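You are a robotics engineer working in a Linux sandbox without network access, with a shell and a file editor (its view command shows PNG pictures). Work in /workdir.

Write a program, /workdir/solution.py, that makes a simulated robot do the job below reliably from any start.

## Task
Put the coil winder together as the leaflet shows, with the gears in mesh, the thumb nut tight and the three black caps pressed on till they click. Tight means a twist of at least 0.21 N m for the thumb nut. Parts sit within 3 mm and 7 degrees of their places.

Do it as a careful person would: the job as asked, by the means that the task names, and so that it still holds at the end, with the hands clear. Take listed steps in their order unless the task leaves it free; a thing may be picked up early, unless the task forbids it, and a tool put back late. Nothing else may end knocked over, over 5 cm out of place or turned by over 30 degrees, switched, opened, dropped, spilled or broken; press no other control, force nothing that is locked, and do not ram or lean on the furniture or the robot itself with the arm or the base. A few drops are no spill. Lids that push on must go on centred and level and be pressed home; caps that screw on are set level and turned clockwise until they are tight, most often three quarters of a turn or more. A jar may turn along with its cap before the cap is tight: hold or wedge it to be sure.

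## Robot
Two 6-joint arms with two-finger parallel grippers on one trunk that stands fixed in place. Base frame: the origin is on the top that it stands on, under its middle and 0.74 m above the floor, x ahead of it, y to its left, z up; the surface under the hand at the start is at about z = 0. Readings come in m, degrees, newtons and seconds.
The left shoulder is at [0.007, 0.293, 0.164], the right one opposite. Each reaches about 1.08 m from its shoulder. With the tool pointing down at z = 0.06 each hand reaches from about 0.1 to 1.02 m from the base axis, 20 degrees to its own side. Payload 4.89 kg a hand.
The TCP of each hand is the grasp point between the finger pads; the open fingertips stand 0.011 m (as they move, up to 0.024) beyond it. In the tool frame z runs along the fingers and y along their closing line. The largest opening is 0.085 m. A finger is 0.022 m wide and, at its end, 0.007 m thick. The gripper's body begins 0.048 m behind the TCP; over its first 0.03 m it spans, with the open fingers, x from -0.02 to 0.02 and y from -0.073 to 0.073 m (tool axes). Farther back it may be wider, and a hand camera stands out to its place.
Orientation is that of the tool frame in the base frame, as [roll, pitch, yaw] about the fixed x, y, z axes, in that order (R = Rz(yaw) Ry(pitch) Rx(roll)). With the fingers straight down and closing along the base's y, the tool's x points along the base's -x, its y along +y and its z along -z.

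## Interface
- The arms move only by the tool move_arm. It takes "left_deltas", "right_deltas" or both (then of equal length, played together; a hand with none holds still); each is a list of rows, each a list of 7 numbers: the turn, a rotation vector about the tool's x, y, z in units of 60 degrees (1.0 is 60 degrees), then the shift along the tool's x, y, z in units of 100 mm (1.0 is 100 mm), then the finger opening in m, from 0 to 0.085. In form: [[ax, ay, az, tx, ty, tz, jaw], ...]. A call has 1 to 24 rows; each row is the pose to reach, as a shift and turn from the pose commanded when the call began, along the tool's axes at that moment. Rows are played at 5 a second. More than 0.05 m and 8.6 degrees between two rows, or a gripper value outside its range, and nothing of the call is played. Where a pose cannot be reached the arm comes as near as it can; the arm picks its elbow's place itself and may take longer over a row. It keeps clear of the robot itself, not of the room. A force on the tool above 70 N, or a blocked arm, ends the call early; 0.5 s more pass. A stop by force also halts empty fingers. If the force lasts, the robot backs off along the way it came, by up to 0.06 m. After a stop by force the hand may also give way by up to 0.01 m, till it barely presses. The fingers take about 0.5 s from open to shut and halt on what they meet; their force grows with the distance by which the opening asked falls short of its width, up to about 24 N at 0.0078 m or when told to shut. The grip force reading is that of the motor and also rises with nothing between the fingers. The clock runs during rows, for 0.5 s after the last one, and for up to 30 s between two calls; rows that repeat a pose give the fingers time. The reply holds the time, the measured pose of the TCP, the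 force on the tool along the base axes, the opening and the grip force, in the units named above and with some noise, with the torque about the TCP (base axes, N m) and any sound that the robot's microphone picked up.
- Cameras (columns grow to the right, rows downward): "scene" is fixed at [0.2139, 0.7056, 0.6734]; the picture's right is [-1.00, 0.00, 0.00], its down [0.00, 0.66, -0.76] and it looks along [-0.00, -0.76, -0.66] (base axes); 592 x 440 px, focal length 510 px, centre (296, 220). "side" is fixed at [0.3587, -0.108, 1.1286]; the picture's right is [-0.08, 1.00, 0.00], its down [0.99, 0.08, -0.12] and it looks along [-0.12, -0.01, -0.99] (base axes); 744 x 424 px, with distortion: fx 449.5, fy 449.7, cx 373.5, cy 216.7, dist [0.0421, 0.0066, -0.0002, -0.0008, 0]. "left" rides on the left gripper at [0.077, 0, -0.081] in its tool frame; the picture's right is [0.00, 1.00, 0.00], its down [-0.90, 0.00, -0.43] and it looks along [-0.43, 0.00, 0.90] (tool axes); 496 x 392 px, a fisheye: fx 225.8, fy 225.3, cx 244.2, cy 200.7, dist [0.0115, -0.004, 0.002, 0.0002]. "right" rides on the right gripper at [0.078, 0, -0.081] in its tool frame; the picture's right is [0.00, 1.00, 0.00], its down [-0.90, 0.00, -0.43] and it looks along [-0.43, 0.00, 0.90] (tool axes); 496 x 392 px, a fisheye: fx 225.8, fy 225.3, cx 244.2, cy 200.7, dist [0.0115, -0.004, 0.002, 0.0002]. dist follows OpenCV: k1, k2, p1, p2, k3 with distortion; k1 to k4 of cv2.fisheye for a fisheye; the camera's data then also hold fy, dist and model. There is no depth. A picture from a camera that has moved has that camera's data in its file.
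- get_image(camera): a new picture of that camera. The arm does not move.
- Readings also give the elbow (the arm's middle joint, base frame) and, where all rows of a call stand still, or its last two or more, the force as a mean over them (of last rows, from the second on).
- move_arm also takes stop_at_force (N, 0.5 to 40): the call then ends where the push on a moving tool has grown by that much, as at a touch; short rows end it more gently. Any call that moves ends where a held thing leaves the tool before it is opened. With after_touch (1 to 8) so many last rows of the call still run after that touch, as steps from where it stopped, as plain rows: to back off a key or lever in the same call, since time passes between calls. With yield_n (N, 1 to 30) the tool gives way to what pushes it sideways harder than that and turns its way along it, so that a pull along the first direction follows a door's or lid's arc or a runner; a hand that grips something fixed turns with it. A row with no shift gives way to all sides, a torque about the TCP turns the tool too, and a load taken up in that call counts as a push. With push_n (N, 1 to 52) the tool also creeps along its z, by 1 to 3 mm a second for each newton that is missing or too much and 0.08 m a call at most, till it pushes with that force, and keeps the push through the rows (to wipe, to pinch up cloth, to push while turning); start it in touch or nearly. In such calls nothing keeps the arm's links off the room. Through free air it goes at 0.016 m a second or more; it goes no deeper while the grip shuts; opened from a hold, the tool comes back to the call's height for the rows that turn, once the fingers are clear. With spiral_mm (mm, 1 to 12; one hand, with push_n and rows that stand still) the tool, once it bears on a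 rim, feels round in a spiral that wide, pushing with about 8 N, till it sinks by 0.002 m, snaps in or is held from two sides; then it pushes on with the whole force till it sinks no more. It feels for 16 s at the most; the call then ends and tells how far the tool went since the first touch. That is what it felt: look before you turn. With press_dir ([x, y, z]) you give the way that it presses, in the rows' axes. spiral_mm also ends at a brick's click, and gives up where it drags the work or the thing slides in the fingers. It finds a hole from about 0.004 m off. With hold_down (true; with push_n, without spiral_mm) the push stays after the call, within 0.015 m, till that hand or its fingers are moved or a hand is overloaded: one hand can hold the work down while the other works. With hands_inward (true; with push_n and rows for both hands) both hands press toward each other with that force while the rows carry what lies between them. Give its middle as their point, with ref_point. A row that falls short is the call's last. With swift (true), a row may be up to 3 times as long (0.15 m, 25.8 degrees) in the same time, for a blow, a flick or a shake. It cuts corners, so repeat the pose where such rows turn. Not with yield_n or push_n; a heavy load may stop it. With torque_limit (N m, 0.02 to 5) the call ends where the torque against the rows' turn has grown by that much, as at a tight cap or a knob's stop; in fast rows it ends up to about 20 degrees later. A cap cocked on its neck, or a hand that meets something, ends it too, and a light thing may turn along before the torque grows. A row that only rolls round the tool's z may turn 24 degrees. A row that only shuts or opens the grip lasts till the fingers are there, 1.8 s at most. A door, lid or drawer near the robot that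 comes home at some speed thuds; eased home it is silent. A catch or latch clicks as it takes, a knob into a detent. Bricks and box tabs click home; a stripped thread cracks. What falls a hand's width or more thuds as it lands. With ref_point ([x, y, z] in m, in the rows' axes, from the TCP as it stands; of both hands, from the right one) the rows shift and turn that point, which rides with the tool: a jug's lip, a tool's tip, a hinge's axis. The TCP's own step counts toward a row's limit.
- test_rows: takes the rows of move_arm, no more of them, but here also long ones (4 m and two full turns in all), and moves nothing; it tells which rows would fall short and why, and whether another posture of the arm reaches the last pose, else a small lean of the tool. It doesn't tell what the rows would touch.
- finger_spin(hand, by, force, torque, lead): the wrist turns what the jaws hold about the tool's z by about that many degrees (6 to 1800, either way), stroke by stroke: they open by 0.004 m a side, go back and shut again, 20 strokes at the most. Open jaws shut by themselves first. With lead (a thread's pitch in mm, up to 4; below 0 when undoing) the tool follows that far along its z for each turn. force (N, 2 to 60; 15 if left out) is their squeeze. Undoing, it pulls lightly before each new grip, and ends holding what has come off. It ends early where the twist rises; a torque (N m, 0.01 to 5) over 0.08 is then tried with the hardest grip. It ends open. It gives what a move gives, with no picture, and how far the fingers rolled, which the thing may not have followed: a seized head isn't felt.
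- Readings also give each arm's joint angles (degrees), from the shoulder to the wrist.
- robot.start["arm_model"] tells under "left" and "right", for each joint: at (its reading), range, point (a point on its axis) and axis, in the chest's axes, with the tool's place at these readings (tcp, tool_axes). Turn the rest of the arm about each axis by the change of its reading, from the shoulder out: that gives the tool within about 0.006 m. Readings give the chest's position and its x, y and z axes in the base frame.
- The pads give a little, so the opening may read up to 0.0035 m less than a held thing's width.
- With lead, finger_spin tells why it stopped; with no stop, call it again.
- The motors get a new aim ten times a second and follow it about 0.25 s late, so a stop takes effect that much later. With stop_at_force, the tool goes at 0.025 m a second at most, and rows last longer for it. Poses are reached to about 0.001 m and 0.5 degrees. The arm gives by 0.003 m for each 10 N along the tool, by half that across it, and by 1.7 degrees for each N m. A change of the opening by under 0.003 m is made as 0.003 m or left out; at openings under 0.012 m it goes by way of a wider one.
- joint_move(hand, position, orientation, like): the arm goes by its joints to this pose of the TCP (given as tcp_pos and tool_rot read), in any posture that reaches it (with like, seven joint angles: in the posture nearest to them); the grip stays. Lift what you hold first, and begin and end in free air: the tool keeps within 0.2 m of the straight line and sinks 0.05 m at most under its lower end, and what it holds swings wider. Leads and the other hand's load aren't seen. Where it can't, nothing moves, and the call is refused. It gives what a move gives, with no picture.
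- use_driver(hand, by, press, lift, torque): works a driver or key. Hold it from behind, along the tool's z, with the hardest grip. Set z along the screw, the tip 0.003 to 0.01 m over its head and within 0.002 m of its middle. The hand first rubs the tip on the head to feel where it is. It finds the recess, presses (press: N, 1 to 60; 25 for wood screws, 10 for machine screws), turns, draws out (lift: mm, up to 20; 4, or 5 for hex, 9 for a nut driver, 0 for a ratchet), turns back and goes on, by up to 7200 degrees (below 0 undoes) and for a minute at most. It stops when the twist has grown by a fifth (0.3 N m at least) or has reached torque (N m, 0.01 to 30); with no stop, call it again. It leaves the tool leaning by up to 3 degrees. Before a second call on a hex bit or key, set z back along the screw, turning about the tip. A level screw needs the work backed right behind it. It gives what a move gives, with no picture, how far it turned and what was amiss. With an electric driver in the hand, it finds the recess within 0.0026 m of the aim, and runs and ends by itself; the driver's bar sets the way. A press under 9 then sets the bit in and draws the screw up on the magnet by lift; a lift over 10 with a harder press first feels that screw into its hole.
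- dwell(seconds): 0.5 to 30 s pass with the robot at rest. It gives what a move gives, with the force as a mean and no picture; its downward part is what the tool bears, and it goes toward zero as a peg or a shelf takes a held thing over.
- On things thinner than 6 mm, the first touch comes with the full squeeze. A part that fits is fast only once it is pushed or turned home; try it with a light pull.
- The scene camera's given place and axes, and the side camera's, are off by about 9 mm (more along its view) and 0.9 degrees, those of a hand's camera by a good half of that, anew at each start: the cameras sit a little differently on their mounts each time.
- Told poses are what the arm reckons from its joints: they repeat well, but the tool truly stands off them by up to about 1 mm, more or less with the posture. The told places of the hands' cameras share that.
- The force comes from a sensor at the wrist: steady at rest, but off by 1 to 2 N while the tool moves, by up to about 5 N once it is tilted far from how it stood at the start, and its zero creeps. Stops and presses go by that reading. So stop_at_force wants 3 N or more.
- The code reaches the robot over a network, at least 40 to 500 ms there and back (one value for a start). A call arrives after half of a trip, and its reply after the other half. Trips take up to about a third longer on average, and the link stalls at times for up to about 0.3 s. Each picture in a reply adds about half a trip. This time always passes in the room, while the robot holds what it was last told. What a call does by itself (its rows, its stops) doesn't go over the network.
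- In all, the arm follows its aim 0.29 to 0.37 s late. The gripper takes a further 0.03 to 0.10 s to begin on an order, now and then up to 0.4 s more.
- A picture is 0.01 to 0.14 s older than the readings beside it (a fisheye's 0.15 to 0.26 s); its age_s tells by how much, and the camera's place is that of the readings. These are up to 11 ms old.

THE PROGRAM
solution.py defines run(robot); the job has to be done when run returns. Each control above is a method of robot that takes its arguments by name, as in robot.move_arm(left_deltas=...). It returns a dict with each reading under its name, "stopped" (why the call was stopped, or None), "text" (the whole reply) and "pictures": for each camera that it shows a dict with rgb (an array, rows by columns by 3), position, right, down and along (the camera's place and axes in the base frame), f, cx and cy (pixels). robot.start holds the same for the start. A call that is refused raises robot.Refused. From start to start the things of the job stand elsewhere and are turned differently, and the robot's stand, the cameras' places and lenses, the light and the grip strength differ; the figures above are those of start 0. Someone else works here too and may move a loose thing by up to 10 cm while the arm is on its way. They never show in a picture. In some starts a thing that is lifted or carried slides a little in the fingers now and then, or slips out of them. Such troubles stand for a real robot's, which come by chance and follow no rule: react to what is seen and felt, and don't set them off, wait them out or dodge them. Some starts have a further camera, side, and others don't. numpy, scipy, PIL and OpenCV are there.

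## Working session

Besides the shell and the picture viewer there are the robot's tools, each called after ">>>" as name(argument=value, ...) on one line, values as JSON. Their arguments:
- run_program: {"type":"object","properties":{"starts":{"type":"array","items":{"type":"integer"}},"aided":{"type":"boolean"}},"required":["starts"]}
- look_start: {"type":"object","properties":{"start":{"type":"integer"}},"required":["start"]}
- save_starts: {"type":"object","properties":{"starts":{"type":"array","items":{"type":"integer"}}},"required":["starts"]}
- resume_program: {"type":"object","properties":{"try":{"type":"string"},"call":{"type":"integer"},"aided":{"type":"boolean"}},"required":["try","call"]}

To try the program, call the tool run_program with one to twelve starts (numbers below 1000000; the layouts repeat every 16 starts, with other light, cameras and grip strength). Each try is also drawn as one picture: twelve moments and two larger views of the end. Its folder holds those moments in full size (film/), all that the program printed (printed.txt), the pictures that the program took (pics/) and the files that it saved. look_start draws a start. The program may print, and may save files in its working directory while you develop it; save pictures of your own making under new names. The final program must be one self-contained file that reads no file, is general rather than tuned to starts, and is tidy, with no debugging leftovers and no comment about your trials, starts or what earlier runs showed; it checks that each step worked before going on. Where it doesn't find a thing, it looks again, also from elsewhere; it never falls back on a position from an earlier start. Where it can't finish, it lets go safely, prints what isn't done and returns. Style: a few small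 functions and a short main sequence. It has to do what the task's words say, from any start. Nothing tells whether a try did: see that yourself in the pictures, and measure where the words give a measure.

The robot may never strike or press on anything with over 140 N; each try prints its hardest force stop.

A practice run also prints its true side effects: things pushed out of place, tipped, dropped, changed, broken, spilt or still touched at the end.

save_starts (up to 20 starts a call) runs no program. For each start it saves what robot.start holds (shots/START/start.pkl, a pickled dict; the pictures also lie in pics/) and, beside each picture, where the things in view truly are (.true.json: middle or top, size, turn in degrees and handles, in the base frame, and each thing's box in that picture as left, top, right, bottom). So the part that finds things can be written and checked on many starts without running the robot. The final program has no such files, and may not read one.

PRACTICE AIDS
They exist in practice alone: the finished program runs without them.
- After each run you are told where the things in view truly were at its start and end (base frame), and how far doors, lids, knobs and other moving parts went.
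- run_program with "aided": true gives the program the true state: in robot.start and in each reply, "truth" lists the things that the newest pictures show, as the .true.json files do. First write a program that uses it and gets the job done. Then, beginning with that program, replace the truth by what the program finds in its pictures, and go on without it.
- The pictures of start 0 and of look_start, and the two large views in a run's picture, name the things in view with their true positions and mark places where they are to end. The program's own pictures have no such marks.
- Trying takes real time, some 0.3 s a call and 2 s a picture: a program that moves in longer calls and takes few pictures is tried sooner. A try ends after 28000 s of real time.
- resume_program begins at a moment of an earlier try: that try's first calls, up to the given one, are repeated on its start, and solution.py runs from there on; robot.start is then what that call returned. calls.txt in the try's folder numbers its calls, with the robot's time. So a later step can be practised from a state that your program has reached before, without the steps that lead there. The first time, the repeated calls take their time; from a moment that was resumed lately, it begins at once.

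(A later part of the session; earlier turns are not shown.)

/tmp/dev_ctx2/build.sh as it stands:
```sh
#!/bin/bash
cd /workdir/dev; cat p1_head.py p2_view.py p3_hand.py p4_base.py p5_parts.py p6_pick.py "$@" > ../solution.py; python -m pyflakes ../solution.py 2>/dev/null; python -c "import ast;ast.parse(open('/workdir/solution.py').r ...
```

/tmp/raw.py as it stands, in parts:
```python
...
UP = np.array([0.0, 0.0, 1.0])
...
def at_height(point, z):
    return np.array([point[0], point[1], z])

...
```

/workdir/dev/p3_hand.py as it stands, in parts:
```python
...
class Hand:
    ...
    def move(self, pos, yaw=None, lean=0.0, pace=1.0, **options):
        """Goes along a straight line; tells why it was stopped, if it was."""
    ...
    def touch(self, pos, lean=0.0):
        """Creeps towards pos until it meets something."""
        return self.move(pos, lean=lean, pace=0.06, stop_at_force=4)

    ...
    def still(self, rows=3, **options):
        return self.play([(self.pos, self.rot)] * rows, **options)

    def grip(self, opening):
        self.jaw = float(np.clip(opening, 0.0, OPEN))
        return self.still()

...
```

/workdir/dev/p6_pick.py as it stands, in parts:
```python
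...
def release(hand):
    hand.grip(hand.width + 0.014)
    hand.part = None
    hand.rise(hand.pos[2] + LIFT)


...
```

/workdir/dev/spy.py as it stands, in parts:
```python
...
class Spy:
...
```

```bash
cd /workdir/dev && cat p1_head.py p7_fallen.py
```

```text
"""Assembles the coil winder in the order of its leaflet. Lengths in metres, angles in degrees."""
from dataclasses import dataclass
from functools import partial
from itertools import chain, islice, product

import cv2
import numpy as np
from scipy.ndimage import label, map_coordinates
from scipy.optimize import least_squares, minimize
from scipy.spatial.transform import Rotation

UP = np.array([0.0, 0.0, 1.0])
OPEN = 0.085
CLEAR = 0.135                     # height of the TCP at which an empty hand clears all the work


class Trouble(Exception):
    """A step did not work out."""


def turn(yaw):
    return Rotation.from_euler("z", yaw, degrees=True)


def heading(yaw):
    return np.array([np.cos(np.radians(yaw)), np.sin(np.radians(yaw)), 0.0])


def bearing(vector):
    return np.degrees(np.arctan2(vector[1], vector[0]))


def wrap(angle, period=360.0):
    return (angle + period / 2) % period - period / 2


def at_height(point, z):
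    return np.array([point[0], point[1], z])


def apart(a, b):
    return np.hypot(a[0] - b[0], a[1] - b[1])



# ---------------------------------------------------------------- parts that have fallen

def drum(radius, bottom, top):
    return np.r_[circle(radius, bottom, 20)[0], circle(radius, top, 20)[0]]


def silhouette(drums, shape):
    mask = np.zeros(shape, np.uint8)
    for pixels in np.round(16 * drums).astype(np.int32):
        cv2.fillConvexPoly(mask, cv2.convexHull(pixels), 1, shift=4)
    return mask


def fringe(mask):
    return cv2.dilate(mask, np.ones((21, 21))) - cv2.dilate(mask, np.ones((7, 7)))


def clues(hand, view, part):
    """The picture at twice its size as 1 where the part may be, -1 for ground and 0.3 for other things."""
    pixels = np.stack(np.meshgrid(*(np.arange(2 * size) / 2 for size in view.rgb.shape[1::-1])), -1)
    colours = cv2.GaussianBlur(view.colours(pixels), (0, 0), 1.2)
    known = np.array([[x, y, 0.0] + drum(radius + 0.001, min(DECK, top / 2), top)
                      for x, y, radius, top in hand.columns.values()])
    own = painted(colours, {SPOOL: "grey", MANDREL: "grey", PLATE: "yellow"}.get(part, part.paint))
    own &= silhouette(2 * view.pixels(known), own.shape) == 0
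    light = colours.mean(2)
    ground = painted(colours, "ground") & (light > 0.7 * cv2.medianBlur(light.astype(np.uint8), 121))
    return (np.select([own, ground], [1.0, -1.0], 0.3) * view.free(pixels)).astype(np.float32)


def sample(picture, pixels):
    return map_coordinates(picture, 2 * np.moveaxis(pixels, -1, 0)[::-1], order=0)


def tries_at(hand, place):
    return sum(apart(place, there) < 0.02 for there, _ in hand.misses)


def strays(hand, part):
    """Places of small patches in the part's colour where there was bare ground, those near the mishap first."""
    mishap = hand.base if hand.mishap is None else hand.mishap
    views, found, tried = list(outlooks(hand, hand.home)), [], []
    holders = [sight for view in views[:2] for sight in loose(view, HOLDER, hand.base, 0.3, 0.002)
               if sight[1] > 0.35 and off_base(hand, view, HOLDER, sight[0])]
    if holders:
        x, y = max(holders, key=lambda sight: sight[1])[0][:2]
        hand.columns.update(holder=(x, y, 0.033, HOLDER.face), pin=(x, y, 0.007, 0.01 if part is MANDREL else 0.06))
    for view in views:
        points, _, seen = view.plan(at_height(view.place, 0.012), 0.4, 0.002)
        flat = np.moveaxis(points, -1, 0)
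        sought = seen & (flat[0] > 0.09) & (apart(flat, hand.root) > 0.14) & (apart(flat, hand.root) < 0.75)
        own = sample(clues(hand, view, part), view.pixels(points)) > 0.9
        blobs = label(own)[0]
        own &= (np.bincount(blobs.ravel())[blobs] < 1800) & (hand.bench.height(points, False) < 0.02)
        found += [patch for patch in patches(points, own, sought, part.body[0][0], 0.0, 0.2)
                  if painted(ring(view, patch[0], 0.06, 0.0), "ground").mean() > 0.5]

    def doubt(centre, score):
        return apart(centre, mishap) - 0.3 * score - 0.1 * sum(s for other, s in found if apart(other, centre) < 0.02)

    for centre, score in sorted(found, key=lambda patch: doubt(*patch)):
        if len(tried) < 4 and tries_at(hand, centre) < 5 and all(apart(centre, other) > 0.025 for other in tried):
            tried.append(centre)
            note("stray", centre.round(3), round(score, 2))
            yield centre


def views_round(hand, centre):
    """Close pictures of a place from three sides, as far as the hand gets round it."""
    outward = bearing(centre - hand.root)
    options = product(range(-80, 81, 20), (0.02, 0.06, 0.09), (0.065, 0.09, 0.115, CLEAR), (0.28, 0.32, 0.36))
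    options = sorted(options, key=lambda option: abs(option[0]) + 1000 * sum(option[1:]))
    hand.jaw, views = OPEN, {}
    for side in (-115, 0, 115):
        for aside, back, z, reach in options:
            yaw = outward + side + aside
            pos = at_height(centre - back * heading(yaw), z)
            pos += max(reach - apart(pos, hand.root), 0.0) * heading(bearing(pos - hand.root))
            ahead, beside, _ = turn(-yaw).apply(centre - pos)
            in_sight = abs(beside) < 0.015 or ahead < -0.03
            if (in_sight and all(abs(yaw - other) > 30 for other in views) and hand.room(pos, yaw, 0.0, OPEN) > 0.008
                    and hand.can_reach(at_height(pos, CLEAR), yaw, 0.0)
                    and hand.may_go([[*at_height(pos, CLEAR), yaw, 0.0], [*pos, yaw, 0.0]])):
                hand.travel(pos, yaw)
                views[yaw] = hand.look()
                break
    return list(views.values())


def stands_flat(views, part, near):
    """Where the part's foot is, if the pictures agree that it stands on the mat or on a tray's floor."""
    sights = [pose[:3] for view in views for pose, merit in loose(view, part, near, 0.02, 0.0012)[:1] if merit > 0.44]
    note("flat", len(sights), np.ptp(sights, axis=0).max().round(4) if sights else 0)
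    if len(sights) > 1 and np.ptp(sights, axis=0).max() < 0.0045:
        return np.mean(sights, 0)


def fit_shape(views, maps, part, near):
    """The centre and axis at which the part's shape covers the clues best, and how well (1 at best)."""
    radius, bottom, top = part.body[0]
    middle = np.average([(a + b) / 2 for _, a, b in part.body], weights=[r * r * (b - a) for r, a, b in part.body])
    shape = np.array([drum(*cylinder) for cylinder in part.body]) - middle * UP
    ticks = np.arange(-0.024, 0.025, 0.002)
    grid = at_height(near, 0.0) + np.array(list(product(ticks, ticks, np.arange(0.004, 0.06, 0.002))))
    centre = grid[np.argmax(sum(sample(cv2.GaussianBlur(clue, (0, 0), 1400 * radius), view.pixels(grid))
                                for view, clue in zip(views, maps)))]
    corners = [np.clip(2 * view.pixels(centre) - 150, 0, np.flip(maps[0].shape) - 300).astype(int) for view in views]
    crops = [clue[y:y + 300, x:x + 300] for clue, (x, y) in zip(maps, corners)]

    def cover(x):
        points = centre + 0.01 * x[:3] + shape @ Rotation.from_rotvec([*x[3:], 0.0]).as_matrix().T
        return [silhouette(2 * view.pixels(points) - corner, crop.shape)
                for view, corner, crop in zip(views, corners, crops)]

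    def cost(x):
        awry = abs(np.hypot(*x[3:]) - np.pi / 2) if part is CAP else 0.0
        return 2000 * awry - sum(cv2.mean(crop, mask)[0] * cv2.countNonZero(mask)
                                 for crop, mask in zip(crops, cover(x)))

    def refine(x, size, count):
        simplex = x + size * np.eye(6, 5)
        return minimize(cost, x, method="Nelder-Mead", options={"initial_simplex": simplex, "maxfev": count}).x

    tilts = [(90, 20)] if part is CAP else [(10, 120), (50, 30), (90, 20), (130, 30), (170, 120)]
    starts = [np.r_[0, 0, 0, np.radians(tilt) * heading(yaw)[:2]] for tilt, gap in tilts for yaw in range(0, 360, gap)]
    rough = sorted((refine(x, 0.3, 60) for x in sorted(starts, key=cost)[:30]), key=cost)
    best = min((refine(refine(x, 0.2, 120), 0.1, 120) for x in rough[:6]), key=cost)
    merits = [cv2.mean(crop, mask)[0] - cv2.mean(np.float32(crop > 0.9), fringe(mask))[0]
              for crop, mask in zip(crops, cover(best))]
    axis = Rotation.from_rotvec([*best[3:], 0.0]).apply(UP)
    return centre + 0.01 * best[:3] + ((bottom + top) / 2 - middle) * axis, axis, np.mean(merits)


def cap_axis(views, centre, axis):
    """A fallen cap lies on its side or on its top; its foot is the end with the bore."""
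    along = heading(bearing(axis))
    upward, forward, backward = (bore_shows(views, centre, end) for end in (UP, along, -along))
    note("bore", np.round([upward, forward, backward], 2))
    return -UP if upward > 0.3 else along if backward > forward else -along


def examine(hand, views, part, near):
    """The centre and the axis (from foot to top) of a part that does not stand as it should, and their merit."""
    centre, axis, merit = fit_shape(views, [clues(hand, view, part) for view in views], part, near)
    level = abs(axis[2]) > 0.9
    if part is CAP:
        axis = cap_axis(views, centre, axis)
    elif part in REVERSIBLE:
        axis *= np.sign(axis[2])
    elif part in (NUT, IDLER, CRANK) and abs(axis[2]) > 0.35:
        upended = hand.bench.bare(centre) if level else part is not NUT
        axis *= np.sign(axis[2]) * (-1.0 if upended else 1.0)
    note("lie", centre.round(4), "tilt", round(np.degrees(np.arccos(axis[2]))), "to", round(bearing(axis)), "merit", round(merit, 2))
    return centre, axis, merit


def slant_of(part, axis, yaw, lean):
    """The lean that stands a part with this axis upright, once it is taken at this yaw and lean."""
    tilt = np.degrees(np.arctan2(axis @ heading(yaw), axis[2]))
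    return MOST_LEAN + wrap(lean - tilt - MOST_LEAN, 180.0 if part in REVERSIBLE and abs(tilt) > 45 else 360.0)


def seize(hand, part, centre, axis, view):
    """Takes a fallen part, if it can in such a way that leaning the hand will stand it up."""
    radius, bottom, top = part.body[0]

    def span(yaw):
        crooked = abs(axis @ heading(yaw + 90))
        return 2 * radius * np.sqrt(abs(1 - crooked ** 2)) + (top - bottom) * crooked

    def grasp(yaw, lean, depth=0.002):
        return centre + tool(yaw, lean).apply([np.clip(0.003 + lean / 4000, 0.0, 0.008), 0.0,
                                               depth - fingertips(span(yaw))])

    def drawback(yaw, lean):
        crooked = abs(axis @ heading(yaw + 90))
        short = max(abs(slant_of(part, axis, yaw, lean) - MOST_LEAN / 2) - MOST_LEAN / 2, 90 * crooked ** 2)
        gap = hand.room(grasp(yaw, lean), yaw, lean, span(yaw) + 0.012)
        return (min(crooked, 1.3 - crooked if len(part.body) == 1 else 1.0) * (0.6 if part is CAP else 2.0)
                + (short > part.leeway) * (0.2 + 0.006 * short) + 0.004 * abs(lean)
                + (gap < 0.002) * (1.0 - 40 * gap) + missed(hand, centre, yaw)
                + 0.5 * clutter(view, centre, span(yaw), yaw))

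    yaws = bearing(axis) + np.arange(-360, 361, 15)
    options = [(yaw, lean) for yaw in yaws for lean in np.arange(LEAST_LEAN, 45, 8)
               if hand.can_reach(at_height(centre, 0.1), yaw, lean)]
    yaw, lean = first_free(hand, grasp, 2 * radius, sorted(options, key=lambda option: drawback(*option)))
    note("seize", round(yaw), lean, "slant", round(slant_of(part, axis, yaw, lean)), "drawback", round(drawback(yaw, lean), 2))
    hand.jaw = min(span(yaw) + 0.012, OPEN)
    back = -tool(yaw, lean).apply(UP)
    hand.travel(at_height(grasp(yaw, lean) + 0.04 * back, CLEAR), yaw, lean)
    hand.misses.append((centre, yaw))
    if (hand.move(grasp(yaw, lean) + 0.04 * back, yaw, lean, stop_at_force=6)
            or hand.touch(grasp(yaw, lean, 0.007), lean)):
        hand.go(hand.pos + 0.0015 * back, yaw, lean)
    if (hand.pos - grasp(yaw, lean)) @ back > 0.006 or not close_on(hand, part, min(span(yaw), 2 * radius)):
        raise Trouble("the fingers did not get hold of it")
    hand.misses.pop()
    hand.part, hand.slant, hand.askew = part, slant_of(part, axis, yaw, lean), -35.0
    hand.load = (hand.rot.inv().apply(centre - hand.pos) * [1, 0, 1]
                 - (bottom + top) / 2 * tool(0.0, hand.slant).inv().apply(UP))


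def draw_out(hand, part, centre, views):
    """Draws a hemmed-in part into the open under the shut fingertips; gives its new place, or None."""
    radius = part.body[0][0]
    way = min(range(0, 360, 15), key=lambda yaw: missed(hand, centre, yaw) + np.median(
        [unevenness(view, at_height(centre, RIM), yaw, radius + 0.004, radius + 0.04) for view in views]))
    top = centre + 0.003 * heading(way) + (0.005 + fingertips(0.0)) * UP
    options = [angles for angles in approaches(hand, top) if hand.room(top, *angles, 0.0, wary=False) > 0.002]
    if not options:
        return None
    yaw, lean = min(options, key=lambda option: option[1] + 0.1 * abs(wrap(option[0] - way - 90, 180.0)))
    top += fingertips(0.0) * (-UP - tool(yaw, lean).apply(UP))
    note("draw out", way, round(yaw), lean)
    hand.misses.append((centre, way))
    hand.jaw = 0.0
    hand.travel(at_height(top, CLEAR), yaw, lean)
    if not hand.move(top + 0.03 * UP, yaw, lean, stop_at_force=6) and hand.touch(top - 0.008 * UP, lean):
        hand.move(hand.pos + 0.035 * heading(way), lean=lean, pace=0.15, push_n=4)
    back_out(hand)
    return centre + 0.025 * heading(way)


def righted(hand, part):
    """Finds fallen parts and stands them up on a bare spot; a mandrel, which cannot stand, is kept in the hand."""
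    for place in strays(hand, part):
        for _ in range(6):
            views = views_round(hand, place)
            hemmed_in = tries_at(hand, place) % 2
            foot = None if part is MANDREL or hemmed_in else stands_flat(views, part, place)
            if foot is not None:
                yield foot
            if len(views) < 2:
                break
            centre, axis, merit = examine(hand, views, part, place)
            if merit < 0.24:
                break
            if apart(centre, place) > 0.025:
                place = centre
                continue
            place = draw_out(hand, part, centre, views) if hemmed_in or merit < 0.45 else None
            if place is None and merit < 0.35:
                break
            if place is None:
                seize(hand, part, centre, axis, views[0])
                if part is MANDREL and 0 < hand.slant < MOST_LEAN + part.leeway:
                    yield centre
                place = put_down(hand)


def pick(hand, part):
    """Finds the part and takes it; after a mishap it is first looked at from all sides."""
    searches = [standing(hand, HOLDER if part is MANDREL else part), righted(hand, part)]
    for pose in chain(*searches[::1 if hand.mishap is None else -1]):
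        if not hand.part:
            take_upright(hand, part, pose)
        if hand.part:
            return
    raise Trouble("it was not found")
```

```bash
cd /workdir/dev && cat build.sh final.sh resume.py plan.py spy.py slip.py; sed -n 120,132p ../runs/042_start325/calls.txt | cut -c1-300
```

```text
#!/bin/bash
cd /workdir/dev; cat p1_head.py p2_view.py p3_hand.py p4_base.py p5_parts.py p6_pick.py p7_fallen.py p8_fit.py "$@" > ../solution.py; python -m pyflakes ../solution.py 2>/dev/null; python -c "import ast;ast.parse(open('/workdir/solution.py').read())"
#!/bin/bash
cd /workdir/dev
cat p1_head.py p2_view.py p3_hand.py p4_base.py p5_parts.py p6_pick.py p7_fallen.py p8_fit.py | grep -v -E '^\s*(note\(|robot\.tag)' | cat -s > /tmp/raw.py
python - <<'PY'
import re
s = open('/tmp/raw.py').read()
s = re.sub(r'\n\n(?=(def |class |@dataclass|# -----))', '\n\n\n', s)
s = re.sub(r'(\n(?:def|class) [^\n]*\n(?:(?:    [^\n]*)?\n)*?)\n(?=[A-Z])', lambda m: m.group(1).rstrip('\n') + '\n\n\n', s)
open('/workdir/solution.py', 'w').write(s.rstrip('\n') + '\n')
PY
python -m pyflakes ../solution.py 2>/dev/null; python -c "import ast;ast.parse(open('/workdir/solution.py').read())"
awk 'length > 120 {print FILENAME": "FNR": "length}' ../solution.py; grep -n -E 'note\(|\.tag|open\(|pickle' ../solution.py; wc -l ../solution.py

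# dev: go on from a moment of an earlier try; RESUME = (run, call, indices of the steps done, index of the step to do, indices after it)
import glob
def run(robot):
    name, call, before, steps = RESUME
    spy = Spy(robot)
    spy.n = call
    if 'arm_model' not in spy.start:
        spy.start = {**spy.start, 'arm_model': {s: {'point': [[0.007, y, 0.0]]} for s, y in (('left', 0.293), ('right', -0.293))}}
    hands = dict(left=Hand(spy, 'left'), right=Hand(spy, 'right'))
    for f in sorted(glob.glob(f'/workdir/runs/{name}/[0-9]*.pkl')):
        if int(f.split('/')[-1][:-4]) <= call:
            d = pickle.load(open(f, 'rb')); h = hands[d['side']]
            if d['base'] is not None:
                h.base, h.mount = d['base'], d['mount']
                if d['p'][2] > 0.25: h.bench.survey(View(d['pic'], d['p'], d['mount']))
    done = [STEPS[i] for i in before]
    try:
        for k, i in enumerate(steps):
            step = STEPS[i]; spy.tag = step.part.name; note('STEP', step.part.name)
            hand = hands['left' if i < 6 else 'right']
            map_winder(hand, done)
            if k == 0:
                global pick
                _pick, first = pick, [hand.pos]
                def pick(hand, part):
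                    if first: hand.mishap = first.pop()
                    _pick(hand, part)
            fit(hand, step); done.append(step)
    except (SystemExit, Trouble) as e: print('END', e)
BUDGET = 349 + 250
RESUME = ('025_start13', 349, (0, 1, 2, 3, 4), (5,))


import pickle, time as _time
np.set_printoptions(suppress=True, linewidth=200, precision=4)
BUDGET = 1500
_LOG = open('log.txt', 'w')
def note(*a):
    print('#', *a, file=_LOG, flush=True)
class Spy:
    def __init__(self, robot):
        self.r, self.start, self.Refused, self.n, self.truth, self.hands, self.tag = robot, robot.start, robot.Refused, 0, {}, {}, ''
    def __getattr__(self, name):
        f = getattr(self.r, name)
        def call(**k):
            import sys
            self.n += 1
            if self.n > BUDGET: raise SystemExit('budget')
            fr = sys._getframe(1); who = []
            while fr and fr.f_code.co_name not in ('run', 'job', 'main'):
                if fr.f_code.co_name not in ('play', '_hand_play', 'move', 'go', 'still', '<listcomp>', '<genexpr>', '<lambda>'): who.append(fr.f_code.co_name)
                fr = fr.f_back
            r = f(**k)
            side = k.get('camera') or k.get('hand') or ('left' if 'left_deltas' in k else 'right' if 'right_deltas' in k else self.side)
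            self.side = side
            opts = {a: b for a, b in k.items() if 'deltas' not in a and a not in ('camera', 'hand')}
            if name == 'get_image':
                h = self.hands.get(side)
                pickle.dump(dict(pic=r['pictures'][side], p=h.pos, R=h.rot.as_matrix(), truth=r.get('truth'), w=h.width, mount=h.mount, gain=h.gain.copy(), side=side, base=h.base, load=h.load, who=who, tag=self.tag), open(f'{self.n:03d}.pkl', 'wb'))
                new = []
                for t in r.get('truth') or []:
                    key = (t['name'], tuple(t['centre']), t['tilt'])
                    if key not in self.truth and self.truth: new.append(f"{t['name']} {[round(c*1e3) for c in t['centre']]} yaw {t['yaw']} tilt {t['tilt']}")
                for t in r.get('truth') or []: self.truth[t['name'], tuple(t['centre']), t['tilt']] = 1
                print(f"{self.n} {side[0]} LOOK {'<'.join(who[1:3])} {'; '.join(new)}", file=_LOG, flush=True)
            elif name != 'test_rows':
                extra = ' '.join(l for l in r['text'].split('\n') if not l.startswith(('left_', 'right_', 'chest', 'time_s', 'head pan', 'left joints', 'right joints')))
                import re
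                extra = re.sub(r'(hardest press of base, trunk or arm so far: 0 N )?stops so far: \d+(, the hardest at \d+ N)?', '', extra)
                e = r[side + '_tool_rot']; R = Rotation.from_euler('xyz', e, degrees=True)
                print(f"{self.n} {side[0]} {r['time_s']:.0f}s {'<'.join(who[:2])} {name if name != 'move_arm' else ''}{opts or ''} p={(np.array(r[side + '_tcp_pos']) * 1e3).round(1)} y={wrap(bearing(R.apply([0, 1, 0])) - 90):.1f} t={np.degrees(np.arccos(min(1, -R.apply(UP)[2]))):.1f} F={r[side + '_contact_force']} Tz={r[side + '_ft_torque'][2]} w={r[side + '_gripper_width'] * 1e3:.1f} g={r[side + '_gripper_force']} {extra.replace('the commanded pose', '').replace('the force on the tool changed by as much as was asked;  now lies on the row', 'FORCE').replace(chr(39) + 's line, as far along as the tool got', '')[:400]}", file=_LOG, flush=True)
            return r
        return call
def _elbow(h, pos, rot):
    back = -rot.apply(UP); wrist = pos + 0.242 * back - h.root; reach = np.hypot(*wrist[:2])
    ahead = heading(bearing(wrist) + h.outward * np.degrees(np.arcsin(min(1, 0.134 / reach))))
    tilt = np.arctan2(back @ ahead, back[2])
    out, up = wrist @ ahead - 0.1 * np.cos(tilt), wrist[2] - 0.164 + 0.1 * np.sin(tilt)
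    span = np.hypot(out, up)
    return h.outward * 0.425 * np.cos(np.arctan2(up, out) + np.arccos(min((0.425 ** 2 + span ** 2 - 0.392 ** 2) / (0.85 * span), 1.0))) * ahead[1]
_play = Hand.play
def _hand_play(self, poses, **o):
    e = max(_elbow(self, *p) for p in poses)
    if e > 0.062 and self.side == 'right': note('ELBOW', round(e, 3), self.robot.n + 1)
    return _play(self, poses, **o)
Hand.play = _hand_play
_init = Hand.__init__
def _hand_init(self, robot, side):
    _init(self, robot, side); robot.hands[side] = self
Hand.__init__ = _hand_init
_run = run
def run(robot):
    try: _run(Spy(robot))
    except SystemExit: print('BUDGET')
DROP = {}   # filled below: step index -> share of the way
_line_up = line_up
_dropped = set()
def line_up(hand, step):
    k = STEPS.index(step)
    rng = np.random.default_rng([int(abs(hand.robot.start['left_tcp_pos'][0]) * 1e4), k, SEED])
    if k in PLAN(hand) and k not in _dropped:
        _dropped.add(k)
        back_out(hand)
        goal = at_height(hand.on_base(step.post), CLEAR)
        share = rng.uniform(0.0, 0.85)
        way = goal - hand.pos
        hand.go(hand.pos + way * share)
        poses = [(hand.pos + way / np.linalg.norm(way) * 0.025 * (i + 1), hand.rot) for i in range(2)]
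        rows = hand.rows(poses)
        for r in rows[hand.side + '_deltas']: r[6] = min(hand.width + 0.004, OPEN)
        hand.read(hand.robot.move_arm(**rows))
        hand.still()
        note('DROP', step.part.name, hand.pos.round(3))
        raise Trouble('induced slip')
    _line_up(hand, step)
120 205.7 s move_arm
121 208.6 s move_arm
122 210.5 s move_arm
123 212.2 s move_arm
124 213.7 s move_arm
125 217.4 s move_arm
126 218.7 s move_arm
127 221.3 s move_arm
128 241.0 s move_arm
129 243.1 s move_arm
130 244.7 s move_arm
131 245.9 s move_arm
132 247.3 s move_arm
```

```bash
cd /workdir/dev && cat p5_parts.py p2_view.py
```

```text
# ---------------------------------------------------------------- the parts

TRAY, RIM = 0.004, 0.016                      # heights of a tray's floor and rim
PAINTS = {
    "red": lambda r, g, b: r > 1.9 * g,
    "yellow": lambda r, g, b: (r > 0.95 * g) & (r < 1.6 * g) & (b < 0.88 * g) & (r > 80),
    "brass": lambda r, g, b: (r > 0.94 * g) & (r < 1.6 * g) & ((b < 0.88 * g) | (g > 215)) & (r > 80),
    "pale": lambda r, g, b: (r > 0.92 * g) & (r < 1.6 * g) & ((b < 0.88 * g) | (g > 130)) & (r > 80),
    "pink": lambda r, g, b: (r > 0.95 * g) & (r < 1.6 * g) & (b > 0.92 * g) & (b < 1.2 * g) & (r > 150),
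    "white": lambda r, g, b: (r > 0.89 * g) & (r < 1.12 * g) & (b > 0.82 * g) & (b < 1.13 * g) & (g > 85),
    "black": lambda r, g, b: (r + b > 1.89 * g) & (r < 1.25 * g) & (b < 130) & ((r > 0.88 * g) | (g < 95)),
    "grey": lambda r, g, b: (r + b > 1.89 * g) & (r < 1.25 * g) & ((r > 0.88 * g) | ((g < 95) & (b < 130))),
    "blue": lambda r, g, b: (r < 0.92 * g) & (b > 1.08 * g),
    "mat": lambda r, g, b: (r < 0.92 * g) & (b < 1.08 * g),
    "ground": lambda r, g, b: r < 0.9 * g,
}


@dataclass(eq=False)
class Part:
    name: str
    paint: str
    radius: float                 # of the face that shows from above
    face: float                   # height of that face above the part's foot
    rims: tuple                   # its sharp edges
    width: float                  # where the fingers take it
    tips: float                   # height of the fingertips above its foot
    body: tuple = ()              # its shape as cylinders (radius, bottom, top); a fallen part is taken by the first
    lobes: tuple = None           # number, radius and height of its teeth or corners
    skirt: tuple = None           # edges at its foot, which show only from their own side
    leeway: float = 55.0          # the tilt from which it drops onto its foot when let go


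def rims(*circles):
    return joined([circle(radius, z, round(radius * 2000) + 12) for radius, z in circles])


def square(half, z):
    corners = [half * np.sqrt(2) * heading(yaw) for yaw in range(0, 361, 90)]
    return joined([line(0.9 * a + 0.1 * b, 0.1 * a + 0.9 * b, z, 14) for a, b in zip(corners, corners[1:])])


HUB = rims((0.0097, 0.02), (0.0043, 0.02))
PAD = Part("brake pad", "red", 0.02, 0.008, rims((0.0198, 0.008), (0.0047, 0.008)), 0.04, 0.0015,
           ((0.02, 0.0, 0.008),))
SPOOL = Part("spool", "black", 0.027, 0.04, rims((0.0267, 0.04), (0.005, 0.04)), 0.054, 0.022,
             ((0.026, 0.0, 0.04),), leeway=38.0)
PLATE = Part("pressure plate", "pale", 0.016, 0.008, rims((0.0156, 0.008), (0.0047, 0.008)), 0.032, 0.0015,
             ((0.016, 0.0, 0.008),))
NUT = Part("thumb nut", "white", 0.015, 0.016, rims((0.0147, 0.016), (0.0045, 0.016)), 0.03, 0.004,
           ((0.015, 0.006, 0.016), (0.008, 0.0, 0.006)), leeway=28.0)
PULLEY = Part("guide pulley", "pink", 0.017, 0.014, rims((0.0171, 0.014), (0.0044, 0.014)), 0.034, 0.0015,
              ((0.017, 0.0, 0.014),))
PINION = Part("chuck pinion", "brass", 0.008, 0.036, rims((0.008, 0.036), (0.0034, 0.036)), 0.016, 0.018,
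              ((0.008, 0.012, 0.036), (0.0135, 0.0, 0.01)), (12, 0.012, 0.01), leeway=28.0)
IDLER = Part("idler gear", "white", 0.018, 0.012, HUB, 0.02, 0.0115,
             ((0.0195, 0.0, 0.01), (0.01, 0.01, 0.02)), (18, 0.018, 0.01))
CRANK = Part("crank gear", "yellow", 0.026, 0.012, HUB, 0.056, 0.002,
             ((0.0275, 0.0, 0.01), (0.01, 0.01, 0.02)), (26, 0.026, 0.01))
CAP = Part("cap", "black", 0.0085, 0.014, rims((0.0084, 0.0138)), 0.017, 0.003,
           ((0.0085, 0.0, 0.014),), skirt=rims((0.0083, 0.0)), leeway=33.0)
MANDREL = Part("mandrel", "black", 0.007, 0.0265, None, 0.014, 0.017,
               ((0.0068, 0.0145, 0.0265), (0.0025, 0.0, 0.0145), (0.002, 0.0265, 0.056)), leeway=18.0)
HOLDER = Part("holder", "black", 0.024, 0.018, square(0.0238, 0.018), 0.048, 0.0,
              lobes=(4, 0.029, 0.018), skirt=square(0.0238, 0.0))
REVERSIBLE = (PAD, SPOOL, PLATE, PULLEY)


def painted(colours, paint):
    return PAINTS[paint](*np.moveaxis(colours, -1, 0))


class Bench:
    """How high things may stand on the bench, going by the colours in pictures from above."""
    MIDDLE, HALF, CELL = np.array([0.4, 0.0, 0.0]), 0.64, 0.004

    def __init__(self):
        self.cells = self.padded = np.float32(0.062)

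    def survey(self, view):
        _, colours, seen = view.plan(self.MIDDLE, self.HALF, self.CELL)
        cells = np.select([seen & painted(colours, "mat"), seen & painted(colours, "ground")], [0.0, RIM], 0.062)
        self.cells = np.minimum(self.cells, cv2.medianBlur(cells.astype(np.float32), 3))
        bulky = cv2.blur(np.float32(self.cells > 2 * RIM), (23, 23)) > 0.5
        self.padded = cv2.dilate(np.where(bulky, np.float32(0.3), self.cells), np.ones((5, 5)))

    def vacate(self, place, radius):
        rows, columns = (np.indices(self.cells.shape) * self.CELL - self.HALF)
        left_free = apart(place - self.MIDDLE, (columns, rows)) < radius + 0.008
        self.cells[left_free] = np.minimum(self.cells[left_free], RIM)

    def height(self, points, padded=True):
        where = np.moveaxis((points - self.MIDDLE + self.HALF) / self.CELL, -1, 0)
        return map_coordinates(self.padded if padded else self.cells, where[1::-1], order=0, mode="nearest")

    def bare(self, spot):
        return not self.height(at_height(spot, 0.0) + rims((0.012, 0.0), (0.028, 0.0), (0.044, 0.0))[0]).any()


def ring(view, centre, radius, z):
    return view.colours(view.pixels(circle(radius, z, 360)[0] + centre[:3]))


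def phase(view, part, foot):
    """The bearing of one of the part's teeth or corners."""
    if not part.lobes:
        return 0.0
    count, radius, z = part.lobes
    within, across, beyond = (ring(view, foot, share * radius, z) for share in (0.78, 1.0, 1.3))
    return -np.degrees(np.angle(np.fft.fft(across @ np.median(within - beyond, 0))[count])) / count


def teeth(view, part, foot):
    """How clearly a gear's teeth show, if it stands here."""
    count, radius, z = part.lobes
    return np.linalg.norm(np.fft.fft(ring(view, foot, radius, z), axis=0)[count]) / 180


def handle(view, pose):
    """The bearing of the crank's black handle, which stands in line with a tooth."""
    shape = pose[:3] + rims(*product((0.003, 0.005), (0.012, 0.02, 0.028, 0.036)))[0]
    return min(pose[3] + np.linspace(0, 360, CRANK.lobes[0], endpoint=False),
               key=lambda yaw: view.colours(view.pixels(shape + 0.018 * heading(yaw)))[:, :2].mean())


def patches(points, marked, sought, radius, bore, least):
    """Where the marks of a plan form a round patch, among the sought points, and how well it stands out."""
    step = apart(points[0, 0], points[0, 1])
    ticks = np.arange(-round(0.05 / step), round(0.05 / step) + 1) * step
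    out = np.hypot(*np.meshgrid(ticks, ticks))
    inside, around = (out < radius) & (out >= bore), abs(out - 1.2 * radius - 0.007) < 0.004
    score = sought * cv2.filter2D(marked.astype(np.float32), -1, inside / inside.sum() - around / around.sum())
    for _ in range(12):
        best = np.unravel_index(score.argmax(), score.shape)
        if score[best] < least:
            return
        yield points[best], score[best]
        score[np.linalg.norm(points - points[best], axis=2) < 1.8 * radius] = 0.0


def outline_of(view, part, pose):
    """The edges of a part that show in this view."""
    if part.skirt is None:
        return part.rims
    points, tangents = placed(part.skirt, pose)
    sight = (view.place - points) / np.linalg.norm(view.place - points, axis=1)[:, None]
    facing = (np.cross(tangents, UP) * sight).sum(1) > 0.1
    return joined([part.rims, (part.skirt[0][facing], part.skirt[1][facing])])


def measure(view, part, foot, reach, doubt):
    """The pose of a part that stands within reach of foot, and the share of its edges that is found there."""
    yaw = phase(view, part, foot)
    outline = outline_of(view, part, np.r_[foot, yaw])
    pose = search(view, outline, foot, reach, yaw + np.array([0, -5, 5] if part is HOLDER else [0]), 0.0007)
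    pose, _, share = settle(view, outline, pose, (2.5, 2, 1.5), [*doubt, 2.0])
    return np.r_[pose[:3], phase(view, part, pose)], share


def bore_shows(views, centre, end):
    """Above 0 if this end of a cap has a dark bore, below 0 if it is plain, 0 if no picture shows it."""
    frame, darkness = Rotation.align_vectors([end], [UP])[0], []
    for view in views:
        if (view.place - centre) @ end > 0.3 * np.linalg.norm(view.place - centre):
            middle, rim = (view.colours(view.pixels(centre + frame.apply(rims(*circles)[0]))).sum(1) for circles in
                           (((0.001, 0.007), (0.002, 0.007), (0.003, 0.007)), ((0.0062, 0.007),)))
            darkness.append(0.62 - np.percentile(middle, 20) / np.median(rim))
    return max(darkness, default=0.0)


def gold(view, foot):
    """How golden a part is at its most; glare may whiten the face of a brass part, but not its walls."""
    r, g, b = view.colours(view.pixels(foot[:3] + rims(*((k / 1000, 0.008) for k in range(3, 17)))[0])).T
    return np.percentile(np.minimum(r, g) - b, 99)


def loose(view, part, centre, half, step):
    """Likely places of a loose part near centre, each with its merit (1 at best), the likeliest first."""
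    points, colours, seen = view.plan(at_height(centre, TRAY + part.face), half + 0.05, step)
    sought = seen & (abs(points[..., :2] - centre[:2]).max(2) <= half)
    found = []
    for face, stands_out in patches(points, seen & painted(colours, part.paint), sought, part.radius,
                                    0.0 if part is CAP else 0.004, 0.35):
        foot = at_height(face, TRAY)
        if painted(ring(view, foot, part.radius + 0.03, 0.0), "ground").mean() < 0.55:
            continue
        in_tray = painted(ring(view, foot, 1.2 * part.radius + 0.008, 0.0), "blue").mean() > 0.4
        pose, share = measure(view, part, at_height(foot, TRAY * in_tray), 0.009, (0.004, 0.004, 0.00001))
        if part in (PLATE, PINION) and gold(view, pose) < (17 if part is PLATE else 33):
            share *= 0.44
        if part is not CAP or bore_shows([view], pose[:3] + 0.007 * UP, UP) <= 0:
            found.append((pose, share * stands_out))
    return sorted(found, key=lambda sight: -sight[1])


# ---------------------------------------------------------------- pictures

LENS = np.array([0.0, -0.0346, -0.1062])      # the lens as seen from the TCP, along the camera's axes
MAT = np.array([0.76, 1.0, 0.958])            # the colour of the bench's mat in neutral light


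class View:
    """A picture of a hand's fisheye camera, whose place follows from the TCP and the camera's mount."""

    def __init__(self, picture, tcp, mount, gain):
        raw = picture["rgb"].astype(np.float32)
        self.rgb = raw + np.float32(gain - 1) * np.minimum(raw, 2.2 * (255 - raw))      # highlights carry no cast
        self.focal = np.array([picture["f"], picture["fy"]])
        self.middle = np.array([picture["cx"], picture["cy"]])
        self.bend = np.r_[np.asarray(picture["dist"])[::-1], 1.0]
        self.tcp = tcp
        self.told_axes = Rotation.from_matrix(np.array([picture[k] for k in ("right", "down", "along")]).T)
        self.remount(mount)

    def remount(self, mount):
        self.place = self.tcp + self.told_axes.apply(LENS + mount[:3])
        self.axes = (self.told_axes * Rotation.from_rotvec(mount[3:6])).as_matrix()

    def pixels(self, points):
        q = (points - self.place) @ self.axes
        across = np.hypot(q[..., 0], q[..., 1]) + 1e-12
        angle = np.arctan2(across, q[..., 2])
        return self.middle + self.focal * q[..., :2] * (angle * np.polyval(self.bend, angle ** 2) / across)[..., None]

    def free(self, pixels):
        """Which pixels lie in the picture, clear of the open gripper."""
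        x, y = np.moveaxis((pixels - self.middle) / self.focal, -1, 0)
        return (np.hypot(x, y) < 1.03) & (pixels[..., 1] > 4) & ((y < 0.08) | ((abs(x) < 0.26) & (y < 0.55)))

    def colours(self, pixels):
        where = [pixels[..., 1], pixels[..., 0]]
        return np.stack([map_coordinates(self.rgb[..., c], where, order=1, mode="nearest") for c in range(3)], -1)

    def plan(self, centre, half, step):
        """The level plane through centre as seen from above: its points, colours and what is in sight."""
        ticks = np.arange(-round(half / step), round(half / step) + 1) * step
        points = centre + np.stack([*np.meshgrid(ticks, ticks), np.zeros((len(ticks),) * 2)], -1)
        pixels = self.pixels(points)
        return points, self.colours(pixels), self.free(pixels)

    def edges(self, points, tangents, reach):
        """The sharpest change of colour within reach pixels across each point of an outline."""
        start = self.pixels(points)
        along = self.pixels(points + 1e-4 * tangents) - start
        normals = along[:, ::-1] * [1, -1] / np.linalg.norm(along, axis=1)[:, None]
        steps = np.arange(-reach - 1.0, reach + 1.01, 0.25)
        line = self.colours(start[:, None] + steps[:, None] * normals[:, None])
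        change = np.linalg.norm(line[:, 6:] - line[:, :-6], axis=2)
        steps = steps[3:-3]
        best = np.clip(change.argmax(1), 1, len(steps) - 2)
        before, peak, after = (change[np.arange(len(best)), best + k] for k in (-1, 0, 1))
        shift = steps[best] + 0.125 * (before - after) / np.minimum(before - 2 * peak + after, -1e-6)
        found = (peak > 7) & (peak >= np.maximum(before, after)) & self.free(start)
        return start + shift[:, None] * normals, normals, found

    def misfit(self, points, edges):
        pixels, normals, found = edges
        return ((self.pixels(points) - pixels) * normals).sum(1)[found]


def white_balance(view):
    """The gains that take a camera's colour cast out, going by the mat."""
    _, colours, seen = view.plan(at_height(view.place, 0.0), 0.25, 0.004)
    r, g, b = np.moveaxis(colours, -1, 0)
    mat = np.median(colours[seen & (r < 0.95 * g) & (b < 1.2 * g) & (g > 30)], 0)
    return MAT * mat[1] / mat


def circle(radius, z, count=48):
    angles = np.arange(count) * 2 * np.pi / count
    out = np.stack([np.cos(angles), np.sin(angles), 0 * angles], 1)
    return radius * out + z * UP, np.cross(UP, out)


def line(a, b, z, count):
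    a, b = at_height(a, z), at_height(b, z)
    return np.linspace(a, b, count), np.tile((b - a) / np.linalg.norm(b - a), (count, 1))


def joined(outlines):
    return tuple(np.concatenate(parts) for parts in zip(*outlines))


def placed(outline, pose):
    """An outline (points and tangents) put at a pose: x, y, z and yaw."""
    return turn(pose[3]).apply(outline[0]) + pose[:3], turn(pose[3]).apply(outline[1])


def edge_field(colours, seen, blur):
    """The direction of the edge at each point as a complex number of twice its angle; near 0 without an edge."""
    smooth = cv2.GaussianBlur(colours, (0, 0), blur)
    slope = cv2.Sobel(smooth, cv2.CV_32F, 1, 0) + 1j * cv2.Sobel(smooth, cv2.CV_32F, 0, 1)
    field = (slope ** 2).sum(2)
    return seen * field / (abs(field) + (40.0 / blur) ** 2)


def outline_match(field, outline, step):
    """How well an outline, put down at each point of a plan, lies along the edges there (1 at best)."""
    points, tangents = outline
    cells = np.round(points[:, :2] / step).astype(int)
    half = abs(cells).max()
    kernel = np.zeros((2 * half + 1,) * 2, complex)
    np.add.at(kernel, (cells[:, 1] + half, cells[:, 0] + half), -(tangents[:, 0] + 1j * tangents[:, 1]) ** 2)
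    return sum(cv2.filter2D(part(field).astype(np.float32), -1, part(kernel).astype(np.float32),
                            borderType=cv2.BORDER_CONSTANT) for part in (np.real, np.imag)) / len(points)


def search(view, outline, foot, half, yaws, step):
    """The pose near foot at which an outline lies best along the edges of a picture."""
    level = foot + np.median(outline[0][:, 2]) * UP
    points, colours, seen = view.plan(level, half + 1.5 * abs(outline[0][:, :2]).max(), step)
    field = edge_field(colours, seen, 1.5)
    near = abs(points - level).max(2) <= half
    scores = []
    for yaw in yaws:
        marks, tangents = placed(outline, np.r_[foot, yaw])
        rays = marks - view.place
        marks = view.place + rays * (level[2] - view.place[2]) / rays[:, 2:]
        scores.append(np.where(near, outline_match(field, (marks - level, tangents), step), -1.0))
    which, row, column = np.unravel_index(np.argmax(scores), np.shape(scores))
    return np.r_[points[row, column, :2], foot[2], yaws[which]]


def settle(view, outline, pose, reaches, doubt):
    """Slides an outline onto the edges near it, by about doubt; gives its pose, the edges and the share that fits."""
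    shift = np.zeros(4)
    for reach in reaches:
        edges = view.edges(*placed(outline, pose + shift * doubt), reach)
        shift = least_squares(lambda s: np.r_[view.misfit(placed(outline, pose + s * doubt)[0], edges), 0.5 * s],
                              shift, loss="cauchy", f_scale=reach / 6, max_nfev=12).x
    pose = pose + shift * doubt
    return pose, edges, np.sum(abs(view.misfit(placed(outline, pose)[0], edges)) < 0.8) / len(outline[0])
```

```bash
cd /workdir/dev && cat > probe.py <<'EOF'

def run(robot):
    spy = Spy(robot)
    if 'arm_model' not in spy.start:
        spy.start = {**spy.start, 'arm_model': {s: {'point': [[0.007, y, 0.0]]} for s, y in (('left', 0.293), ('right', -0.293))}}
    hand = Hand(spy, 'left'); hand.jaw = 0.0365
    def see():
        r = robot.get_image(camera='left')
        robot.get_image(camera='scene')
        for t in r.get('truth') or []:
            if t['name'] in ('brake pad', 'wire spool'): print(hand.pos, t['name'], t['centre'], t['tilt'], t['yaw'])
    see()
    hand.touch(at_height(hand.pos, 0.083)); see()
    print(hand.text)
    for k in range(6):
        hand.move(hand.pos - 0.002 * UP, pace=0.06); see()
EOF
./build.sh spy.py probe.py
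```

```text
(no output)
```

>>> resume_program(try="042_start325", call=126, aided=true)

```text
start 325: the program ran to its end; ended at 234 s after 23 calls; force stops 0; side effects: win pad0 is still touched; picture: runs/043_start325/film.png
truly, at the start (base frame, m): brake pad middle [0.222, 0.274, 0.008], turned -63.0 degrees; brake pad middle [0.397, 0.26, 0.008], turned -63.0 degrees; wire spool middle [0.354, 0.334, 0.024], turned -63.0 degrees; pressure plate middle [0.33, 0.227, 0.008], turned -63.0 degrees; guide pulley middle [0.263, 0.193, 0.011], turned -63.0 degrees; chuck pinion middle [0.409, -0.308, 0.022], turned -91.0 degrees; idler gear middle [0.412, -0.398, 0.014], turned -91.0 degrees; crank gear middle [0.547, -0.391, 0.023], turned -91.0 degrees; winding mandrel middle [0.441, -0.166, 0.032], turned -56.0 degrees; thumb nut middle [0.285, 0.305, 0.012], turned -63.0 degrees; push cap middle [0.479, -0.305, 0.011], turned -91.0 degrees; push cap middle [0.473, -0.36, 0.011], turned -91.0 degrees; push cap middle [0.544, -0.306, 0.011], turned -91.0 degrees; mandrel holder middle [0.441, -0.166, 0.009], turned -56.0 degrees; leaflet middle [0.642, 0.003, 0.133], turned -84.0 degrees; gear tray middle [0.483, -0.36, 0.008], turned -91.0 degrees
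truly, at the end (base frame, m): brake pad middle [0.324, 0.028, 0.093], turned 79.0 degrees; brake pad middle [0.327, 0.028, 0.018], turned 52.0 degrees; wire spool middle [0.327, 0.028, 0.042], turned 44.0 degrees; pressure plate middle [0.33, 0.227, 0.008], turned -63.0 degrees; guide pulley middle [0.263, 0.193, 0.011], turned -63.0 degrees; chuck pinion middle [0.409, -0.308, 0.022], turned -91.0 degrees; idler gear middle [0.412, -0.398, 0.014], turned -91.0 degrees; crank gear middle [0.547, -0.391, 0.023], turned -91.0 degrees; winding mandrel middle [0.441, -0.166, 0.032], turned -56.0 degrees; thumb nut middle [0.285, 0.305, 0.012], turned -63.0 degrees; push cap middle [0.479, -0.305, 0.011], turned -91.0 degrees; push cap middle [0.473, -0.36, 0.011], turned -91.0 degrees; push cap middle [0.544, -0.306, 0.011], turned -91.0 degrees; mandrel holder middle [0.441, -0.166, 0.009], turned -56.0 degrees; spool parts tray middle [0.31, 0.267, 0.008], turned -63.0 degrees; leaflet middle [0.642, 0.003, 0.133], turned -84.0 degrees
[0.3281 0.027  0.124 ] brake pad [0.328, 0.028, 0.104] 0 75.0
[0.3281 0.027  0.124 ] brake pad [0.327, 0.028, 0.018] 0 52.0
[0.3281 0.027  0.124 ] wire spool [0.327, 0.028, 0.042] 0 44.0
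[0.3282 0.0267 0.1107] brake pad [0.328, 0.028, 0.092] 3 75.0
[0.3282 0.0267 0.1107] brake pad [0.327, 0.028, 0.018] 0 52.0
[0.3282 0.0267 0.1107] wire spool [0.327, 0.028, 0.042] 0 44.0
time_s: 221.9
left_tcp_pos: [0.3282, 0.0267, 0.1107]
left_tool_rot: [-179.7, 0.2, -90.0]
left_contact_force: [-0.5, 0.1, 0.8]
left_ft_torque: [-0.01, -0.07, -0.02]
left_gripper_width: 0.036
left_gripper_force: 2.4
left_joint angles: [39.5, 5.7, 0.0, 121.0, 126.8, 90.3, 129.6]
left_elbow: [0.0879, 0.388, 0.587]
right_tcp_pos: [0.3699, -0.2899, 0.3]
right_tool_rot: [-179.9, -0.1, -179.9]
right_contact_force: [0.1, 0.3, 0.1]
right_ft_torque: [-0.05, 0.03, -0.02]
right_gripper_width: 0.0852
right_gripper_force: 0.1
right_joint angles: [-0.7, -25.5, 0.0, 116.3, 90.6, 90.1, -0.8]
right_elbow: [-0.123, -0.4112, 0.5479]
left joints allow a turn about the tool's z of: [300.0, -40.0]
chest position: [-0.0, -0.0001, 0.1641]
chest axes: [[1.0, 0.0, 0.0], [0.0, 1.0, 0.0], [0.0, 0.0, 1.0]]
stopped in row 9 (left hand): the force on the tool changed by as much as was asked; the commanded pose now lies on the row's line, as far along as the tool got
[0.3281 0.0268 0.1095] brake pad [0.328, 0.027, 0.091] 2 75.0
[0.3281 0.0268 0.1095] brake pad [0.327, 0.028, 0.018] 0 52.0
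[0.3281 0.0268 0.1095] wire spool [0.327, 0.028, 0.042] 0 44.0
[0.3276 0.0265 0.1087] brake pad [0.327, 0.027, 0.091] 3 75.0
[0.3276 0.0265 0.1087] brake pad [0.327, 0.028, 0.018] 0 52.0
[0.3276 0.0265 0.1087] wire spool [0.327, 0.028, 0.042] 0 44.0
[0.3272 0.0272 0.1047] brake pad [0.326, 0.028, 0.092] 17 75.0
[0.3272 0.0272 0.1047] brake pad [0.327, 0.028, 0.018] 0 52.0
[0.3272 0.0272 0.1047] wire spool [0.327, 0.028, 0.042] 0 44.0
[0.3268 0.0274 0.1026] brake pad [0.326, 0.028, 0.092] 27 76.0
[0.3268 0.0274 0.1026] brake pad [0.327, 0.028, 0.018] 0 52.0
[0.3268 0.0274 0.1026] wire spool [0.327, 0.028, 0.042] 0 44.0
[0.3268 0.0274 0.1006] brake pad [0.325, 0.028, 0.092] 35 78.0
[0.3268 0.0274 0.1006] brake pad [0.327, 0.028, 0.018] 0 52.0
[0.3268 0.0274 0.1006] wire spool [0.327, 0.028, 0.042] 0 44.0
[0.3274 0.0274 0.0985] brake pad [0.324, 0.028, 0.093] 43 79.0
[0.3274 0.0274 0.0985] brake pad [0.327, 0.028, 0.018] 0 52.0
[0.3274 0.0274 0.0985] wire spool [0.327, 0.028, 0.042] 0 44.0
```

```bash
cd /workdir/dev && cat > probe.py <<'EOF'

def run(robot):
    spy = Spy(robot)
    if 'arm_model' not in spy.start:
        spy.start = {**spy.start, 'arm_model': {s: {'point': [[0.007, y, 0.0]]} for s, y in (('left', 0.293), ('right', -0.293))}}
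    hand = Hand(spy, 'left'); hand.jaw = 0.0365
    def see(tag=''):
        r = robot.get_image(camera='left')
        for t in r.get('truth') or []:
            if t['name'] in ('brake pad',) and t['centre'][2] > 0.03: print(tag, hand.pos, hand.width, t['centre'], t['tilt'], t['yaw'], t.get('size'))
    see()
    for o in (0.034, 0.031, 0.028, 0.026):
        hand.grip(o); see(f'grip {o}')
    hand.touch(at_height(hand.pos, 0.083)); see('touch')
    hand.still(push_n=8, spiral_mm=4); see('spiral')
    release(hand); see('released')
EOF
./build.sh spy.py probe.py; grep -n -i "pad" /workdir/dev/old3/*.py | head -20
```

```text
/workdir/dev/old3/p5_parts.py:41:PAD = Part("brake pad", "red", 0.02, 0.008, rims((0.0198, 0.008), (0.0047, 0.008)), 0.04, 0.0015)
/workdir/dev/old3/p6_pick.py:130:    hand.grip(0.0365 if part is PAD else part.width - 0.01)
/workdir/dev/old3/p7_fit.py:110:STEPS = [Step(PAD, SPOOL_POST, 0.014), Step(SPOOL, SPOOL_POST, 0.022), Step(PAD, SPOOL_POST, 0.062),
/workdir/dev/old3/p7_fit.py:163:            fit(left if step.part in (PAD, SPOOL, PLATE, NUT, PULLEY) else right, step)
```

>>> resume_program(try="042_start325", call=126, aided=true)

```text
start 325: the program ran to its end; ended at 254 s after 16 calls; force stops 0; side effects: none; picture: runs/044_start325/film.png
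truly, at the start (base frame, m): brake pad middle [0.222, 0.274, 0.008], turned -63.0 degrees; brake pad middle [0.397, 0.26, 0.008], turned -63.0 degrees; wire spool middle [0.354, 0.334, 0.024], turned -63.0 degrees; pressure plate middle [0.33, 0.227, 0.008], turned -63.0 degrees; guide pulley middle [0.263, 0.193, 0.011], turned -63.0 degrees; chuck pinion middle [0.409, -0.308, 0.022], turned -91.0 degrees; idler gear middle [0.412, -0.398, 0.014], turned -91.0 degrees; crank gear middle [0.547, -0.391, 0.023], turned -91.0 degrees; winding mandrel middle [0.441, -0.166, 0.032], turned -56.0 degrees; thumb nut middle [0.285, 0.305, 0.012], turned -63.0 degrees; push cap middle [0.479, -0.305, 0.011], turned -91.0 degrees; push cap middle [0.473, -0.36, 0.011], turned -91.0 degrees; push cap middle [0.544, -0.306, 0.011], turned -91.0 degrees; mandrel holder middle [0.441, -0.166, 0.009], turned -56.0 degrees; leaflet middle [0.642, 0.003, 0.133], turned -84.0 degrees; gear tray middle [0.483, -0.36, 0.008], turned -91.0 degrees
truly, at the end (base frame, m): 
 [0.3281 0.027  0.124 ] 0.036 [0.328, 0.028, 0.104] 0 75.0 [0.04, 0.04, 0.008]
```

```bash
cd /workdir/runs/044_start325 && cat printed.txt; cut -c1-260 log.txt
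```

```text
 [0.3281 0.027  0.124 ] 0.036 [0.328, 0.028, 0.104] 0 75.0 [0.04, 0.04, 0.008]
1 l 220s grip  p=[328.   27.  123.8] y=90.0 t=0.3 F=[-0.4, -0.2, 1.4] Tz=0.0 w=34.3 g=0.0 stopped in row 3 (left hand): the held thing left the tool;  is now the measured one
2 l 222s grip  p=[328.   27.  123.8] y=90.0 t=0.3 F=[-0.4, 0.0, 1.1] Tz=0.0 w=31.2 g=0.1 
3 l 224s grip  p=[328.   27.  123.8] y=90.0 t=0.3 F=[-0.1, -0.1, 1.1] Tz=-0.01 w=28.3 g=0.1 
4 l 226s grip  p=[328.   27.  123.8] y=90.0 t=0.3 F=[0.0, 0.0, 1.1] Tz=-0.01 w=25.2 g=0.0 
5 l 231s touch {'stop_at_force': 4} p=[328.8  26.2  86.3] y=90.0 t=0.3 F=[-0.3, -0.2, 1.5] Tz=-0.01 w=25.2 g=0.0 stopped in row 21 (left hand): FORCE
6 l 249s  {'push_n': 8, 'spiral_mm': 4} p=[328.6  30.8  85.3] y=90.0 t=0.1 F=[-0.1, -0.3, 7.5] Tz=-0.02 w=25.7 g=1.5 the left tool went since the first touch: [-0.0003, 0.005, -0.0002]
7 l 252s grip<release  p=[328.8  30.8  85.5] y=90.0 t=0.1 F=[-0.2, 0.2, 1.3] Tz=-0.02 w=39.6 g=0.1 
8 l 254s rise<release  p=[328.4  31.2 142.7] y=90.0 t=0.1 F=[0.0, 0.4, 0.3] Tz=-0.03 w=39.6 g=0.1 
```

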